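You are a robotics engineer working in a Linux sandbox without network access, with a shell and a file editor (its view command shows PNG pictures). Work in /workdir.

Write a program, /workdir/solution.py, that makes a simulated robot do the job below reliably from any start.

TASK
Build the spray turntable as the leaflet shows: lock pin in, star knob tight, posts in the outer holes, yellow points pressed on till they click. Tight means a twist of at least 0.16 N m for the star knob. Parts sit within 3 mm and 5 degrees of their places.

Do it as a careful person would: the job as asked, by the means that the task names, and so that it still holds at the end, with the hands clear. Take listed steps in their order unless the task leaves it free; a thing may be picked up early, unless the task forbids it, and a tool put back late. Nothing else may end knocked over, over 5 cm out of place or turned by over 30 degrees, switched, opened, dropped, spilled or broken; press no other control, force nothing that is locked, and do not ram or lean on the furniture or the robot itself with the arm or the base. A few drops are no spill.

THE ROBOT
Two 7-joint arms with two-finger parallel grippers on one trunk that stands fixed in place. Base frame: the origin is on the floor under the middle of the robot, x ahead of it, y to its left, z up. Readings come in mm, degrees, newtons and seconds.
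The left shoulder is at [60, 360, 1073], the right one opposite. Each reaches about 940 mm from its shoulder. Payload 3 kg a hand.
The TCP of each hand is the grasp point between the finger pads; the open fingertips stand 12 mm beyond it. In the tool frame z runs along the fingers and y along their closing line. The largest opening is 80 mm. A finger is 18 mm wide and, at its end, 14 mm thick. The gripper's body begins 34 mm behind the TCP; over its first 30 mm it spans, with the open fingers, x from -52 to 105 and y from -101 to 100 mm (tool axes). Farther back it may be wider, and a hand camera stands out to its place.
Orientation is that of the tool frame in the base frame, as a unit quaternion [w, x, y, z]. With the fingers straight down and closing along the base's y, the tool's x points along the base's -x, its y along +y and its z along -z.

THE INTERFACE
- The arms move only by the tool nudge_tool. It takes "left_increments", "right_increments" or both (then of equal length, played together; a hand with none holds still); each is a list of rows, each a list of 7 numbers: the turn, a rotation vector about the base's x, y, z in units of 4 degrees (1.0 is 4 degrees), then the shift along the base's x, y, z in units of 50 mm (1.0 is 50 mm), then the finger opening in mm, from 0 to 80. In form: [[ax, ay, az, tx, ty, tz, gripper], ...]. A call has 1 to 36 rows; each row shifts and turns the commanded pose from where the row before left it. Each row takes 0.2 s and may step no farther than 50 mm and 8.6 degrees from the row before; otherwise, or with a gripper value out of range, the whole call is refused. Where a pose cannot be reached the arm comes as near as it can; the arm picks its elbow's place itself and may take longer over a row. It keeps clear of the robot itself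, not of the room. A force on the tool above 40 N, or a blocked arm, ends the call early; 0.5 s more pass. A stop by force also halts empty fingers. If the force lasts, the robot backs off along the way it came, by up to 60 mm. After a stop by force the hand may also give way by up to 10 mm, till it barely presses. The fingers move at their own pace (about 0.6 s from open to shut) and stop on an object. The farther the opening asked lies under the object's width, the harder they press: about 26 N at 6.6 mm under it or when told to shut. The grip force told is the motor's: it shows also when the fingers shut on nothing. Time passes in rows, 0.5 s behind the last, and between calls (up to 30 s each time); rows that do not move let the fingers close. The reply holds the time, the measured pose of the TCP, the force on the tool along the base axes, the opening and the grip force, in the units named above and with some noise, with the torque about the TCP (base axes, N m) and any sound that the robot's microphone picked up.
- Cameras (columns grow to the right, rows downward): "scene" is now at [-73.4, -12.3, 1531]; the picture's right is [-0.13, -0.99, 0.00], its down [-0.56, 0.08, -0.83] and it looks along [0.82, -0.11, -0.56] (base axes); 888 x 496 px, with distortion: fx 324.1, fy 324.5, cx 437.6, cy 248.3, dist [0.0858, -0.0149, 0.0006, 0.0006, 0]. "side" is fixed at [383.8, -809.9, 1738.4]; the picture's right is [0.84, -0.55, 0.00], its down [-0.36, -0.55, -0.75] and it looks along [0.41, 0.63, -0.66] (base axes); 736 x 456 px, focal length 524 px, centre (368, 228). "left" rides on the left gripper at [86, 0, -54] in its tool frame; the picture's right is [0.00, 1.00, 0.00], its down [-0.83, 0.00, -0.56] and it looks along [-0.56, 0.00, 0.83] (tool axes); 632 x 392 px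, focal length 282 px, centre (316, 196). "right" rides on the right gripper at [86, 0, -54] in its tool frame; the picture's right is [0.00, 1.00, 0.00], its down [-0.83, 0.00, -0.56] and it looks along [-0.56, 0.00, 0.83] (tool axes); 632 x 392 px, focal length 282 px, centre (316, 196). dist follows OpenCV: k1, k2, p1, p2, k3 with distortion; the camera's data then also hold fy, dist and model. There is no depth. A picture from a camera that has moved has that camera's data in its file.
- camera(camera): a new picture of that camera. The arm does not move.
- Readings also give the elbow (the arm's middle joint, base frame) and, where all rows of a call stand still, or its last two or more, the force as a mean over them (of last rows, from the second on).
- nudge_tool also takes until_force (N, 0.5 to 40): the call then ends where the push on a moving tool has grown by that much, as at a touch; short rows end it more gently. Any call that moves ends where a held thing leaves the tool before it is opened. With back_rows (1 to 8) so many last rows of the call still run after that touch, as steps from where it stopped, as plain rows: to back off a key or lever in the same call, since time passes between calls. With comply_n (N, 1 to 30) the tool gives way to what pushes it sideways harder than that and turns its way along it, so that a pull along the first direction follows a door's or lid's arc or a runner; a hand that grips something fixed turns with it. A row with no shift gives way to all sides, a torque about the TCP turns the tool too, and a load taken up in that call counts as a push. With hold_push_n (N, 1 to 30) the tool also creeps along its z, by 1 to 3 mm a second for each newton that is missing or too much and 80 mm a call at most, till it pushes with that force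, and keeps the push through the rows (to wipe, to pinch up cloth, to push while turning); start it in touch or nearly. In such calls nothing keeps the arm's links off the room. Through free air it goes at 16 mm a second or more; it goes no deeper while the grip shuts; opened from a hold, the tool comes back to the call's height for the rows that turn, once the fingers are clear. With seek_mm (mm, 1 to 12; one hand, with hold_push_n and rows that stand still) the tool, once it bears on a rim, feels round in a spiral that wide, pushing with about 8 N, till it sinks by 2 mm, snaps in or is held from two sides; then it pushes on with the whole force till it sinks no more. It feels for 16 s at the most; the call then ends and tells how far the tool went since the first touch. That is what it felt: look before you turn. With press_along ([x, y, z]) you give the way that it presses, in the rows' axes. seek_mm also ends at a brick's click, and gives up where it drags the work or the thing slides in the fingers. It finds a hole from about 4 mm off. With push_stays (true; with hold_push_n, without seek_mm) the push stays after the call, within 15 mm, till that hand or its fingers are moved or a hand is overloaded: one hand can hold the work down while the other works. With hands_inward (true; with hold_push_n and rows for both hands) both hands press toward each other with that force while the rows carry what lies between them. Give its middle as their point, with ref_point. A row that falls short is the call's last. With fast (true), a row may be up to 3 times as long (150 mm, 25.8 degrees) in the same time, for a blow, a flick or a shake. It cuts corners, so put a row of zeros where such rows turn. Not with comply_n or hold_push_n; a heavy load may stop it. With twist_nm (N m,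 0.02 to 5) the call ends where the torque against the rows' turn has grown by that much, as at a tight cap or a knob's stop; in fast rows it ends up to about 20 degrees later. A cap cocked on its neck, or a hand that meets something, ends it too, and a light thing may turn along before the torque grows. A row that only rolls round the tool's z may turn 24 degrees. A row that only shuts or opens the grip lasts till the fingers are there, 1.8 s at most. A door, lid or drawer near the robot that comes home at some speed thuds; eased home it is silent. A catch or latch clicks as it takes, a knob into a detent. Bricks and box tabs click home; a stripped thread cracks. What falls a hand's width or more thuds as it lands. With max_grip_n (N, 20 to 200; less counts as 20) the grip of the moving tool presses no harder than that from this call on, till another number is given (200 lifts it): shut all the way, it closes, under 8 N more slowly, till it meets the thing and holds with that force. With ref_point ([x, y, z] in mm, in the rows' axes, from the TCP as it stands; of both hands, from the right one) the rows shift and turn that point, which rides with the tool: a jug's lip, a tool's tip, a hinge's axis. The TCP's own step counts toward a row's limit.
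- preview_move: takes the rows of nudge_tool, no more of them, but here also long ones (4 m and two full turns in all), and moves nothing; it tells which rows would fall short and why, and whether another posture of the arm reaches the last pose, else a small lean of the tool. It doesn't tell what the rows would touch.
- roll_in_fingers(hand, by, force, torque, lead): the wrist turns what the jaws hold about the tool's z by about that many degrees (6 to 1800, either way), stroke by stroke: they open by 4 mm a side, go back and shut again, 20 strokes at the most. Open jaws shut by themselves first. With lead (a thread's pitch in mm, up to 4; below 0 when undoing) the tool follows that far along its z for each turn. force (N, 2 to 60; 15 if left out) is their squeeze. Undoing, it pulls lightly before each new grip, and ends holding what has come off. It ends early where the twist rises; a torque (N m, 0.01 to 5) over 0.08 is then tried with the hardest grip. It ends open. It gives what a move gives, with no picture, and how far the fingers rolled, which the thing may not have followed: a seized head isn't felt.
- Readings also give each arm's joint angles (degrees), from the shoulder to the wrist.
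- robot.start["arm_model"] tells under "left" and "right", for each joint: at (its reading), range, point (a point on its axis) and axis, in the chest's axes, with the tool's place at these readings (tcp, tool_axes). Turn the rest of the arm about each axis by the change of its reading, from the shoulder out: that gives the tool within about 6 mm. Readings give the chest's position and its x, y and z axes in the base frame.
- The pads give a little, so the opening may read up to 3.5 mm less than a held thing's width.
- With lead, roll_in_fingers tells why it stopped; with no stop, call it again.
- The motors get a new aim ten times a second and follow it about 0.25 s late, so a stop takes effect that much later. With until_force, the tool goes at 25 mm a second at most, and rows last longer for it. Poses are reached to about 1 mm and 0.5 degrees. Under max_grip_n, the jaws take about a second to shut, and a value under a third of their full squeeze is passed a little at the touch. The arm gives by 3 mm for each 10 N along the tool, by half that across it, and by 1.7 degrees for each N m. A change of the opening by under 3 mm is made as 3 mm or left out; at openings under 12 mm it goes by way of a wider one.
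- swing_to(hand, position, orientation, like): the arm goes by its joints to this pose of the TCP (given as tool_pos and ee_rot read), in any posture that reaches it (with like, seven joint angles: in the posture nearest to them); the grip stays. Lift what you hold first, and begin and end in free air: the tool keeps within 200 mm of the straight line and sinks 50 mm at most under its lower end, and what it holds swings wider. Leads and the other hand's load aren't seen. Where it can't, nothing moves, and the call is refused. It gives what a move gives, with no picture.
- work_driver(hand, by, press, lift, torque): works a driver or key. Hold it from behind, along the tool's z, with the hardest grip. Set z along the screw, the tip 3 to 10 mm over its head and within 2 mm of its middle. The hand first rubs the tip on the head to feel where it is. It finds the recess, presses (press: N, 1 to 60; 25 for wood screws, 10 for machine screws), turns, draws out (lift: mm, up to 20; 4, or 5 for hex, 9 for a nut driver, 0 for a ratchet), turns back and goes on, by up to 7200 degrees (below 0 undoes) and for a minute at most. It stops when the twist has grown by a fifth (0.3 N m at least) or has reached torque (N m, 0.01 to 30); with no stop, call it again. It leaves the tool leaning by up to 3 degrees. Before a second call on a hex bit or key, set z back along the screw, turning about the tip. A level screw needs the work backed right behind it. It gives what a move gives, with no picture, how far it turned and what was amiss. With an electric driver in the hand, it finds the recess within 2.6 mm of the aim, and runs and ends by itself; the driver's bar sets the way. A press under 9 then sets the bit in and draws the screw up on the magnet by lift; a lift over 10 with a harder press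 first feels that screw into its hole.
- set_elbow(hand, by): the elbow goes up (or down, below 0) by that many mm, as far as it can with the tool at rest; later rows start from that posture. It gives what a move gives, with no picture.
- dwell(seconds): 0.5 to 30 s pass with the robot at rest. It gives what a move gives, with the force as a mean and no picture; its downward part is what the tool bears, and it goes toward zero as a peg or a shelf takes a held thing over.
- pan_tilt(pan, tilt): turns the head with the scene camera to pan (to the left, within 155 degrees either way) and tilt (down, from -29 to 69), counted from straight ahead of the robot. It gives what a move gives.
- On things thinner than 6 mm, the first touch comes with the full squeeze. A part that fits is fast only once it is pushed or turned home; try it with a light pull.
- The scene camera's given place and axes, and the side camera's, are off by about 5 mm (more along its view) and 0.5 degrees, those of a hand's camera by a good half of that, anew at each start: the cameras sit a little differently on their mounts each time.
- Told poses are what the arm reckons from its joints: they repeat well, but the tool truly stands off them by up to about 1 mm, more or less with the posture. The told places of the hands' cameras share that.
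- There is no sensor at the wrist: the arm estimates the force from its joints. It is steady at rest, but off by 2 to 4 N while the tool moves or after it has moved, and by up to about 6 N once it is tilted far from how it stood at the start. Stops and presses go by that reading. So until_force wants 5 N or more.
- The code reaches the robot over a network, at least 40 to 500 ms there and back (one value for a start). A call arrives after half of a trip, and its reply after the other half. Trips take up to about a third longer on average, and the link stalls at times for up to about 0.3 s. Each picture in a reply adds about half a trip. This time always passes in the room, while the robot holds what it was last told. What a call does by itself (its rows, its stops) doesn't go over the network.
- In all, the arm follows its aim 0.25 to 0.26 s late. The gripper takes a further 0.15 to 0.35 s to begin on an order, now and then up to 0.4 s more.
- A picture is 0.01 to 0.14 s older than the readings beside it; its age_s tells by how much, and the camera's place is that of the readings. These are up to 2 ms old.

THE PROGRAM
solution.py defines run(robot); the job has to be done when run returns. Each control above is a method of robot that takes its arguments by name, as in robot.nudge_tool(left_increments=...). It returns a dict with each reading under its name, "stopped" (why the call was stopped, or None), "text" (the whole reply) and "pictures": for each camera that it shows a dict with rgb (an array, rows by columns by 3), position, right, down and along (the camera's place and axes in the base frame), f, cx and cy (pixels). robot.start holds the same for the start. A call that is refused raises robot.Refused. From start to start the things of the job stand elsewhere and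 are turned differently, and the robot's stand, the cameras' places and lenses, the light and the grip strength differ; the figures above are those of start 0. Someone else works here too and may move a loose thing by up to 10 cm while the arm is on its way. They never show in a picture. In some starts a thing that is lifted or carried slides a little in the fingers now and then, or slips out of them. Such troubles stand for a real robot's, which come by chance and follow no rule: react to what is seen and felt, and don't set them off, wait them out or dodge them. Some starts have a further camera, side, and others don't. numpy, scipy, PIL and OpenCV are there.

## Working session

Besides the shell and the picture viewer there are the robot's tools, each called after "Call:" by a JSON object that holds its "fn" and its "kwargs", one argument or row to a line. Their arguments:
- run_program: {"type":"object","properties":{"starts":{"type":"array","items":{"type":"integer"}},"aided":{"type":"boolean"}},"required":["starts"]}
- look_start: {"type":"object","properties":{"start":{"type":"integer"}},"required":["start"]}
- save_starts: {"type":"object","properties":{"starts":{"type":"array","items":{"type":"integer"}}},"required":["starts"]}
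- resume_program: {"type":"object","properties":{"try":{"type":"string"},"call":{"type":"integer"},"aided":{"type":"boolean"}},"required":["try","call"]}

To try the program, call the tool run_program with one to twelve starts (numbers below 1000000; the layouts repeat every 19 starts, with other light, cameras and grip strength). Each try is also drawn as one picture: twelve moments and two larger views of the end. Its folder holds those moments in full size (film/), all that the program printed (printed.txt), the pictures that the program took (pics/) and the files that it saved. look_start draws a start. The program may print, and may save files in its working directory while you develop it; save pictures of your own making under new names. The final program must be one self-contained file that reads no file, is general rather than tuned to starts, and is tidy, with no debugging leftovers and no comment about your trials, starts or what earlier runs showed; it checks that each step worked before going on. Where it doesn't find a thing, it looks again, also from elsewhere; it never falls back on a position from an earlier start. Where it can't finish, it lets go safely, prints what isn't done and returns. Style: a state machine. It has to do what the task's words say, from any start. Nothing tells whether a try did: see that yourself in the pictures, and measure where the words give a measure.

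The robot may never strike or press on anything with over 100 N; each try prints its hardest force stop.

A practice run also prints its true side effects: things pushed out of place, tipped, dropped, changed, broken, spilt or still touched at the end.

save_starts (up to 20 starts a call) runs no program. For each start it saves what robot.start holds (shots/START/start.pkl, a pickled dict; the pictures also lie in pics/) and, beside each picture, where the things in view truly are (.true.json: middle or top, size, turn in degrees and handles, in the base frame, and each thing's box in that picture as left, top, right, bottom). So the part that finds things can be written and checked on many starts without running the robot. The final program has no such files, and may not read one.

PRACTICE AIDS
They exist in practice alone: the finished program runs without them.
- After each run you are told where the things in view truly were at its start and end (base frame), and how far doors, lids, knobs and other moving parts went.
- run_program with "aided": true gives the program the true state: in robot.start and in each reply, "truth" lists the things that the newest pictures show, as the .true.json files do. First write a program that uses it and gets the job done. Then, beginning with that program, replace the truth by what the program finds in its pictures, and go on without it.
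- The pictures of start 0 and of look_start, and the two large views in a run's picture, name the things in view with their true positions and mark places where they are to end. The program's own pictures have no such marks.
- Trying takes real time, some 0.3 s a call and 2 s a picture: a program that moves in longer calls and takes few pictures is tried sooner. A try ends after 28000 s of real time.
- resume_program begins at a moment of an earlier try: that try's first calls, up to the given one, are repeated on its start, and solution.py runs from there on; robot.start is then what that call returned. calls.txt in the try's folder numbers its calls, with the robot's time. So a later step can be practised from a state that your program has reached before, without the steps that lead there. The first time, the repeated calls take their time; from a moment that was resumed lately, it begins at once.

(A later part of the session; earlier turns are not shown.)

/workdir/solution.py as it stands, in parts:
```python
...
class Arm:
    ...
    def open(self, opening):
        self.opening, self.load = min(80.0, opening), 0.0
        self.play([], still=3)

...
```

Call:
{"fn": "run_program", "kwargs": {
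  "starts": [123,136,137,138,139,140]
}}

```text
start 123: the program ran to its end; ended at 1331 s after 723 calls; force stops 0; side effects: none; picture: runs/047_start123/film.png
truly, at the start (base frame, mm): nylon roller middle [525.0, 300.0, 990.0], turned -89.0 degrees; nylon roller middle [525.0, 242.0, 990.0], turned -89.0 degrees; nylon roller middle [525.0, 184.0, 990.0], turned -89.0 degrees; nylon roller middle [525.0, 126.0, 990.0], turned -89.0 degrees; bronze bushing middle [595.0, 300.0, 996.0], turned -90.0 degrees; platter middle [730.0, 230.0, 994.0], turned -90.0 degrees; long arm middle [655.0, -480.0, 985.0], turned 0.0 degrees; short arm middle [620.0, -420.0, 985.0], turned 0.0 degrees; thick washer middle [595.0, 242.0, 985.0], turned -90.0 degrees; lock pin middle [595.0, 115.0, 1000.0], turned -90.0 degrees; riser post middle [520.0, -360.0, 999.0], turned -90.0 degrees; riser post middle [576.0, -360.0, 999.0], turned -90.0 degrees; riser post middle [632.0, -360.0, 999.0], turned -90.0 degrees; riser post middle [688.0, -360.0, 999.0], turned -90.0 degrees; star knob middle [595.0, 177.0, 989.0], turned -90.0 degrees; cone point middle [520.0, -297.0, 993.0], turned -90.0 degrees
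truly, at the end (base frame, mm): nylon roller middle [605.0, -147.0, 1008.0], turned 0.0 degrees; nylon roller middle [543.0, -85.0, 1008.0], turned 90.0 degrees; nylon roller middle [605.0, -24.0, 1008.0], turned 180.0 degrees; bronze bushing middle [605.0, -85.0, 1012.0], turned -124.0 degrees; platter middle [605.0, -85.0, 1040.0], turned -91.0 degrees; long arm middle [605.0, -85.0, 1049.0], turned 89.0 degrees; short arm middle [605.0, -85.0, 1048.0], turned -1.0 degrees; thick washer middle [606.0, -85.0, 1059.0], turned -75.0 degrees; lock pin middle [553.0, -136.0, 1023.0], turned -103.0 degrees; riser post middle [510.0, -83.0, 1066.0], turned -62.0 degrees; riser post middle [607.0, 48.0, 1066.0], turned -61.0 degrees; riser post middle [698.0, -86.0, 1065.0], turned -76.0 degrees; riser post middle [602.0, -216.0, 1066.0], turned -76.0 degrees; star knob middle [605.0, -85.0, 1075.0], turned -80.0 degrees; cone point middle [699.0, -86.0, 1097.0], turned -75.0 degrees; cone point middle [607.0, 48.0, 1097.0], turned -66.0 degrees
done: roller 1 in its fork
done: roller 2 in its fork
done: roller 3 in its fork
done: roller 4 in its fork
done: bushing on the spindle
done: platter on the bushing
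done: lock pin in
done: long arm in the hub
done: short arm in the hub
done: washer on the spindle
the knob holds against 0.63 N m
done: star knob tight
done: post 1 in its outer hole
done: post 2 in its outer hole
done: post 3 in its outer hole
done: post 4 in its outer hole
done: point 1 clicked on
done: point 2 clicked on
done: point 3 clicked on
done: point 4 clicked on
the turntable is built

start 136: the program ran to its end; ended at 1422 s after 780 calls; force stops 0; side effects: none; picture: runs/047_start136/film.png
truly, at the start (base frame, mm): nylon roller middle [525.0, 400.0, 990.0], turned -89.0 degrees; nylon roller middle [525.0, 342.0, 990.0], turned -89.0 degrees; nylon roller middle [525.0, 284.0, 990.0], turned -89.0 degrees; nylon roller middle [525.0, 226.0, 990.0], turned -89.0 degrees; bronze bushing middle [595.0, 400.0, 996.0], turned -90.0 degrees; platter middle [730.0, 330.0, 994.0], turned -90.0 degrees; long arm middle [655.0, -380.0, 985.0], turned 0.0 degrees; short arm middle [620.0, -320.0, 985.0], turned 0.0 degrees; thick washer middle [595.0, 342.0, 985.0], turned -90.0 degrees; lock pin middle [595.0, 215.0, 1000.0], turned -90.0 degrees; riser post middle [520.0, -260.0, 999.0], turned -90.0 degrees; riser post middle [576.0, -260.0, 999.0], turned -90.0 degrees; riser post middle [632.0, -260.0, 999.0], turned -90.0 degrees; riser post middle [688.0, -260.0, 999.0], turned -90.0 degrees; star knob middle [595.0, 277.0, 989.0], turned -90.0 degrees; cone point middle [520.0, -197.0, 993.0], turned -90.0 degrees
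truly, at the end (base frame, mm): nylon roller middle [604.0, -48.0, 1008.0], turned 180.0 degrees; nylon roller middle [667.0, 14.0, 1008.0], turned -90.0 degrees; nylon roller middle [542.0, 15.0, 1008.0], turned -90.0 degrees; nylon roller middle [605.0, 77.0, 1008.0], turned 180.0 degrees; bronze bushing middle [605.0, 15.0, 1012.0], turned -130.0 degrees; platter middle [605.0, 15.0, 1040.0], turned -91.0 degrees; long arm middle [605.0, 15.0, 1049.0], turned 89.0 degrees; short arm middle [605.0, 15.0, 1048.0], turned -1.0 degrees; thick washer middle [606.0, 15.0, 1059.0], turned -93.0 degrees; lock pin middle [553.0, -37.0, 1023.0], turned -91.0 degrees; riser post middle [607.0, 147.0, 1066.0], turned -60.0 degrees; riser post middle [602.0, -117.0, 1066.0], turned -76.0 degrees; riser post middle [511.0, 17.0, 1066.0], turned -60.0 degrees; riser post middle [699.0, 13.0, 1065.0], turned -91.0 degrees; star knob middle [605.0, 15.0, 1075.0], turned -80.0 degrees; cone point middle [699.0, 13.0, 1097.0], turned -50.0 degrees
done: roller 1 in its fork
done: roller 2 in its fork
done: roller 3 in its fork
done: roller 4 in its fork
done: bushing on the spindle
done: platter on the bushing
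done: lock pin in
done: long arm in the hub
done: short arm in the hub
done: washer on the spindle
the knob holds against 0.63 N m
done: star knob tight
done: post 1 in its outer hole
done: post 2 in its outer hole
done: post 3 in its outer hole
done: post 4 in its outer hole
done: point 1 clicked on
done: point 2 clicked on
done: point 3 clicked on
done: point 4 clicked on
the turntable is built

start 137: the program ran to its end; ended at 1598 s after 918 calls; force stops 0; side effects: none; picture: runs/047_start137/film.png
truly, at the start (base frame, mm): nylon roller middle [525.0, 350.0, 990.0], turned -89.0 degrees; nylon roller middle [525.0, 292.0, 990.0], turned -89.0 degrees; nylon roller middle [525.0, 234.0, 990.0], turned -89.0 degrees; nylon roller middle [525.0, 176.0, 990.0], turned -89.0 degrees; bronze bushing middle [595.0, 350.0, 996.0], turned -90.0 degrees; platter middle [730.0, 280.0, 994.0], turned -90.0 degrees; long arm middle [655.0, -430.0, 985.0], turned 0.0 degrees; short arm middle [620.0, -370.0, 985.0], turned 0.0 degrees; thick washer middle [595.0, 292.0, 985.0], turned -90.0 degrees; lock pin middle [595.0, 165.0, 1000.0], turned -90.0 degrees; riser post middle [520.0, -310.0, 999.0], turned -90.0 degrees; riser post middle [576.0, -310.0, 999.0], turned -90.0 degrees; riser post middle [632.0, -310.0, 999.0], turned -90.0 degrees; riser post middle [688.0, -310.0, 999.0], turned -90.0 degrees; star knob middle [595.0, 227.0, 989.0], turned -90.0 degrees; cone point middle [520.0, -247.0, 993.0], turned -90.0 degrees
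truly, at the end (base frame, mm): nylon roller middle [667.0, -35.0, 1008.0], turned -91.0 degrees; nylon roller middle [605.0, -97.0, 1008.0], turned 179.0 degrees; nylon roller middle [542.0, -35.0, 1008.0], turned 89.0 degrees; nylon roller middle [605.0, 27.0, 1008.0], turned 180.0 degrees; bronze bushing middle [605.0, -35.0, 1012.0], turned -117.0 degrees; platter middle [605.0, -36.0, 1040.0], turned -90.0 degrees; long arm middle [605.0, -35.0, 1049.0], turned 90.0 degrees; short arm middle [605.0, -35.0, 1049.0], turned -1.0 degrees; thick washer middle [605.0, -34.0, 1059.0], turned -94.0 degrees; lock pin middle [553.0, -87.0, 1023.0], turned -88.0 degrees; riser post middle [512.0, -34.0, 1066.0], turned -61.0 degrees; riser post middle [605.0, -167.0, 1066.0], turned -74.0 degrees; riser post middle [606.0, 97.0, 1066.0], turned -45.0 degrees; riser post middle [699.0, -36.0, 1065.0], turned -76.0 degrees; star knob middle [605.0, -35.0, 1075.0], turned -79.0 degrees; cone point middle [606.0, 97.0, 1097.0], turned -58.0 degrees
done: roller 1 in its fork
done: roller 2 in its fork
done: roller 3 in its fork
done: roller 4 in its fork
done: bushing on the spindle
approach: the platter is not where it was
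done: platter on the bushing
done: lock pin in
done: long arm in the hub
approach: the short arm is not where it was
carry: the part has left the fingers
verify: the short arm is not seen to be home
done: short arm in the hub
done: washer on the spindle
the knob holds against 0.66 N m
done: star knob tight
done: post 1 in its outer hole
done: post 2 in its outer hole
done: post 3 in its outer hole
done: post 4 in its outer hole
done: point 1 clicked on
done: point 2 clicked on
done: point 3 clicked on
done: point 4 clicked on
the turntable is built

start 138: the program ran to its end; ended at 1612 s after 912 calls; force stops 0; side effects: none; picture: runs/047_start138/film.png
truly, at the start (base frame, mm): nylon roller middle [675.0, 300.0, 990.0], turned -89.0 degrees; nylon roller middle [675.0, 242.0, 990.0], turned -89.0 degrees; nylon roller middle [675.0, 184.0, 990.0], turned -89.0 degrees; nylon roller middle [675.0, 126.0, 990.0], turned -89.0 degrees; bronze bushing middle [745.0, 300.0, 996.0], turned -90.0 degrees; platter middle [880.0, 230.0, 994.0], turned -90.0 degrees; long arm middle [805.0, -480.0, 985.0], turned 0.0 degrees; short arm middle [770.0, -420.0, 985.0], turned 0.0 degrees; thick washer middle [745.0, 242.0, 985.0], turned -90.0 degrees; lock pin middle [745.0, 115.0, 1000.0], turned -90.0 degrees; riser post middle [670.0, -360.0, 999.0], turned -90.0 degrees; riser post middle [726.0, -360.0, 999.0], turned -90.0 degrees; riser post middle [782.0, -360.0, 999.0], turned -90.0 degrees; riser post middle [838.0, -360.0, 999.0], turned -90.0 degrees; star knob middle [745.0, 177.0, 989.0], turned -90.0 degrees; cone point middle [670.0, -297.0, 993.0], turned -90.0 degrees
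truly, at the end (base frame, mm): nylon roller middle [755.0, -24.0, 1008.0], turned 0.0 degrees; nylon roller middle [693.0, -85.0, 1008.0], turned 90.0 degrees; nylon roller middle [755.0, -147.0, 1008.0], turned 0.0 degrees; nylon roller middle [817.0, -85.0, 1008.0], turned 90.0 degrees; bronze bushing middle [755.0, -85.0, 1012.0], turned -115.0 degrees; platter middle [755.0, -85.0, 1040.0], turned -91.0 degrees; long arm middle [755.0, -85.0, 1049.0], turned 89.0 degrees; short arm middle [755.0, -85.0, 1049.0], turned 178.0 degrees; thick washer middle [755.0, -85.0, 1060.0], turned -99.0 degrees; lock pin middle [703.0, -136.0, 1023.0], turned -79.0 degrees; riser post middle [848.0, -88.0, 1066.0], turned -62.0 degrees; riser post middle [752.0, -217.0, 1066.0], turned -76.0 degrees; riser post middle [758.0, 47.0, 1066.0], turned -61.0 degrees; riser post middle [661.0, -83.0, 1066.0], turned -91.0 degrees; star knob middle [755.0, -85.0, 1075.0], turned 44.0 degrees; cone point middle [848.0, -88.0, 1097.0], turned -71.0 degrees
done: roller 1 in its fork
done: roller 2 in its fork
done: roller 3 in its fork
done: roller 4 in its fork
done: bushing on the spindle
approach: the platter is not where it was
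verify: the platter is not seen to be home
done: platter on the bushing
done: lock pin in
done: long arm in the hub
done: short arm in the hub
done: washer on the spindle
the knob holds against 1.11 N m
done: star knob tight
done: post 1 in its outer hole
done: post 2 in its outer hole
done: post 3 in its outer hole
done: post 4 in its outer hole
done: point 1 clicked on
done: point 2 clicked on
done: point 3 clicked on
done: point 4 clicked on
the turntable is built

start 139: the program ran to its end; ended at 1373 s after 890 calls; force stops 0; side effects: none; picture: runs/047_start139/film.png
truly, at the start (base frame, mm): nylon roller middle [625.0, 300.0, 990.0], turned -89.0 degrees; nylon roller middle [625.0, 242.0, 990.0], turned -89.0 degrees; nylon roller middle [625.0, 184.0, 990.0], turned -89.0 degrees; nylon roller middle [625.0, 126.0, 990.0], turned -89.0 degrees; bronze bushing middle [695.0, 300.0, 996.0], turned -90.0 degrees; platter middle [830.0, 230.0, 994.0], turned -90.0 degrees; long arm middle [755.0, -480.0, 985.0], turned 0.0 degrees; short arm middle [720.0, -420.0, 985.0], turned 0.0 degrees; thick washer middle [695.0, 242.0, 985.0], turned -90.0 degrees; lock pin middle [695.0, 115.0, 1000.0], turned -90.0 degrees; riser post middle [620.0, -360.0, 999.0], turned -90.0 degrees; riser post middle [676.0, -360.0, 999.0], turned -90.0 degrees; riser post middle [732.0, -360.0, 999.0], turned -90.0 degrees; riser post middle [788.0, -360.0, 999.0], turned -90.0 degrees; star knob middle [695.0, 177.0, 989.0], turned -90.0 degrees; cone point middle [620.0, -297.0, 993.0], turned -90.0 degrees
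truly, at the end (base frame, mm): nylon roller middle [705.0, -23.0, 1008.0], turned 180.0 degrees; nylon roller middle [643.0, -85.0, 1008.0], turned -90.0 degrees; nylon roller middle [705.0, -148.0, 1008.0], turned 180.0 degrees; nylon roller middle [767.0, -85.0, 1008.0], turned -90.0 degrees; bronze bushing middle [705.0, -86.0, 1012.0], turned -113.0 degrees; platter middle [705.0, -86.0, 1040.0], turned -90.0 degrees; long arm middle [705.0, -86.0, 1049.0], turned 90.0 degrees; short arm middle [705.0, -86.0, 1048.0], turned 180.0 degrees; thick washer middle [705.0, -84.0, 1059.0], turned -98.0 degrees; lock pin middle [653.0, -137.0, 1023.0], turned -104.0 degrees; riser post middle [704.0, 46.0, 1066.0], turned -60.0 degrees; riser post middle [706.0, -218.0, 1066.0], turned -76.0 degrees; riser post middle [610.0, -85.0, 1066.0], turned -60.0 degrees; riser post middle [798.0, -87.0, 1065.0], turned -90.0 degrees; star knob middle [705.0, -85.0, 1075.0], turned -81.0 degrees; cone point middle [704.0, 46.0, 1097.0], turned -63.0 degrees
done: roller 1 in its fork
done: roller 2 in its fork
done: roller 3 in its fork
done: roller 4 in its fork
done: bushing on the spindle
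done: platter on the bushing
done: lock pin in
done: long arm in the hub
done: short arm in the hub
done: washer on the spindle
the knob holds against 0.61 N m
done: star knob tight
done: post 1 in its outer hole
done: post 2 in its outer hole
done: post 3 in its outer hole
done: post 4 in its outer hole
done: point 1 clicked on
done: point 2 clicked on
done: point 3 clicked on
done: point 4 clicked on
the turntable is built

start 140: the program ran to its end; ended at 1393 s after 799 calls; force stops 0; side effects: none; picture: runs/047_start140/film.png
truly, at the start (base frame, mm): nylon roller middle [575.0, 300.0, 990.0], turned -89.0 degrees; nylon roller middle [575.0, 242.0, 990.0], turned -89.0 degrees; nylon roller middle [575.0, 184.0, 990.0], turned -89.0 degrees; nylon roller middle [575.0, 126.0, 990.0], turned -89.0 degrees; bronze bushing middle [645.0, 300.0, 996.0], turned -90.0 degrees; platter middle [780.0, 230.0, 994.0], turned -90.0 degrees; long arm middle [705.0, -480.0, 985.0], turned 0.0 degrees; short arm middle [670.0, -420.0, 985.0], turned 0.0 degrees; thick washer middle [645.0, 242.0, 985.0], turned -90.0 degrees; lock pin middle [645.0, 115.0, 1000.0], turned -90.0 degrees; riser post middle [570.0, -360.0, 999.0], turned -90.0 degrees; riser post middle [626.0, -360.0, 999.0], turned -90.0 degrees; riser post middle [682.0, -360.0, 999.0], turned -90.0 degrees; riser post middle [738.0, -360.0, 999.0], turned -90.0 degrees; star knob middle [645.0, 177.0, 989.0], turned -90.0 degrees; cone point middle [570.0, -297.0, 993.0], turned -90.0 degrees
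truly, at the end (base frame, mm): nylon roller middle [655.0, -23.0, 1008.0], turned 0.0 degrees; nylon roller middle [593.0, -85.0, 1008.0], turned 89.0 degrees; nylon roller middle [654.0, -147.0, 1008.0], turned 180.0 degrees; nylon roller middle [716.0, -85.0, 1008.0], turned -90.0 degrees; bronze bushing middle [655.0, -85.0, 1012.0], turned -96.0 degrees; platter middle [656.0, -84.0, 1040.0], turned -91.0 degrees; long arm middle [656.0, -84.0, 1049.0], turned 89.0 degrees; short arm middle [655.0, -85.0, 1048.0], turned -1.0 degrees; thick washer middle [655.0, -85.0, 1059.0], turned -67.0 degrees; lock pin middle [603.0, -136.0, 1023.0], turned -79.0 degrees; riser post middle [562.0, -83.0, 1065.0], turned -61.0 degrees; riser post middle [652.0, -217.0, 1066.0], turned -80.0 degrees; riser post middle [659.0, 48.0, 1066.0], turned -60.0 degrees; riser post middle [749.0, -86.0, 1065.0], turned -91.0 degrees; star knob middle [655.0, -85.0, 1075.0], turned -85.0 degrees; cone point middle [749.0, -86.0, 1097.0], turned -64.0 degrees
done: roller 1 in its fork
done: roller 2 in its fork
done: roller 3 in its fork
done: roller 4 in its fork
done: bushing on the spindle
approach: the platter is not where it was
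approach: the platter is not where it was
done: platter on the bushing
done: lock pin in
done: long arm in the hub
done: short arm in the hub
done: washer on the spindle
the knob holds against 0.94 N m
done: star knob tight
done: post 1 in its outer hole
done: post 2 in its outer hole
done: post 3 in its outer hole
done: post 4 in its outer hole
done: point 1 clicked on
done: point 2 clicked on
done: point 3 clicked on
done: point 4 clicked on
the turntable is built
```

```bash
cd /workdir && python3 - <<'EOF'
from PIL import Image, ImageDraw
import glob,os
starts=[123,136,137,138,139,140]
W,H=600,372
im=Image.new('RGB',(W*3,H*2))
for i,s in enumerate(starts):
    ps=sorted(glob.glob(f'runs/047_start{s}/pics/*.png'),key=lambda p:int(os.path.basename(p).split('_')[0]))
    p=Image.open(ps[-2]).convert('RGB').crop((100,0,532,268)).resize((W,H))
    ImageDraw.Draw(p).text((4,4),f'{s} {os.path.basename(ps[-2])}',fill=(255,255,0))
    im.paste(p,((i%3)*W,(i//3)*H))
im.save('/tmp/ends2.png')
EOF
cmp solution.py runs/047_start140/solution.py && echo same; grep -n -i -E "#.*(start [0-9]|trial|earlier run|debug|todo)" solution.py; grep -c "left the fingers" runs/04[67]_start*/printed.txt | grep -v ":0"
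```

```text
same
runs/046_start122/printed.txt:1
runs/046_start127/printed.txt:1
runs/046_start128/printed.txt:6
runs/046_start131/printed.txt:1
runs/047_start137/printed.txt:1
```

View /tmp/ends2.png

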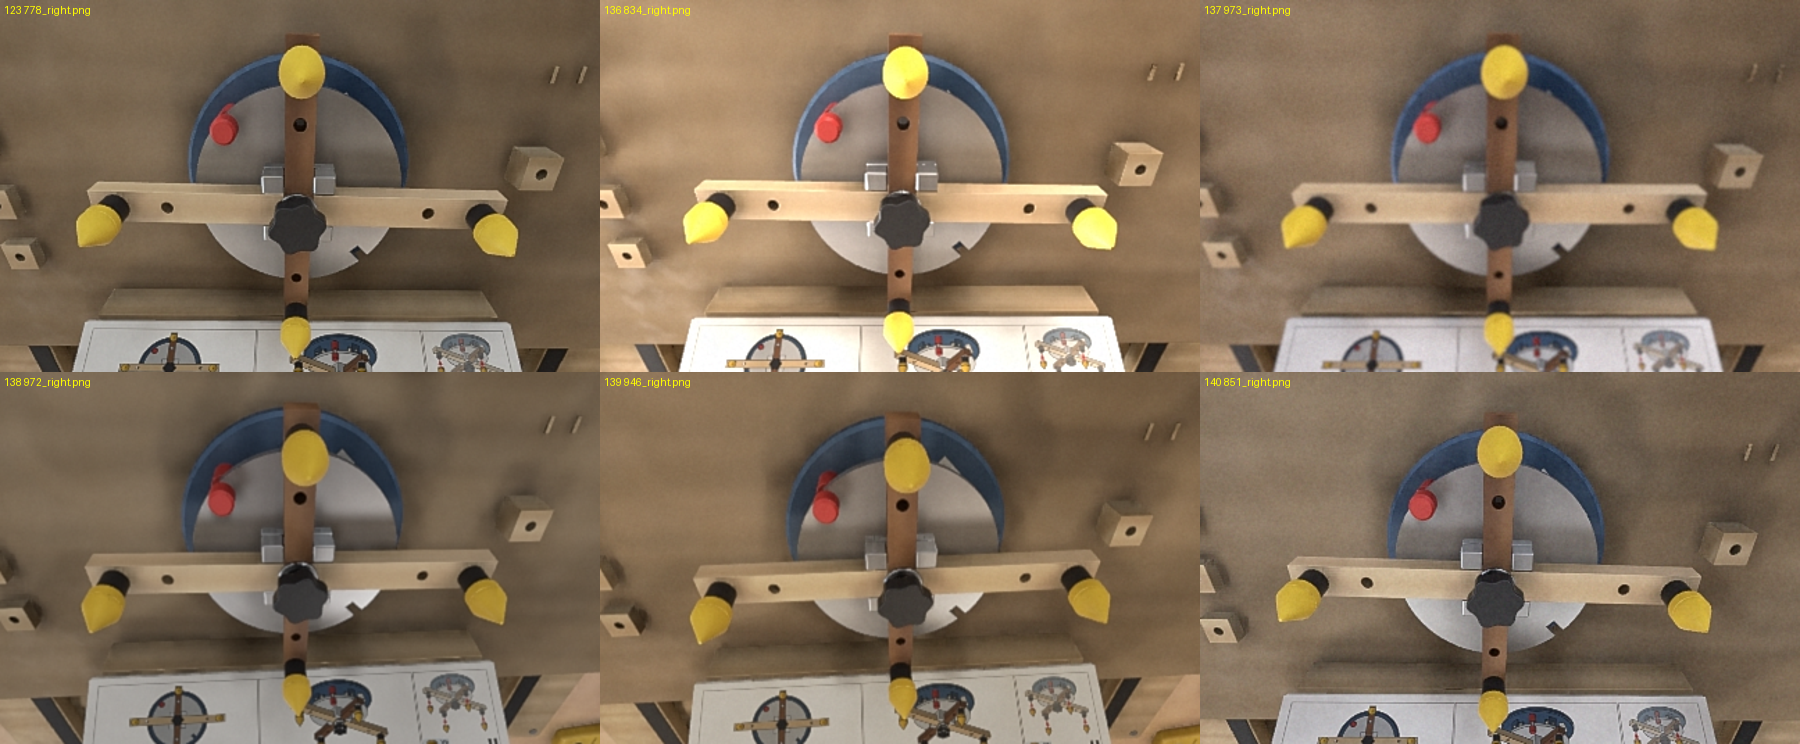

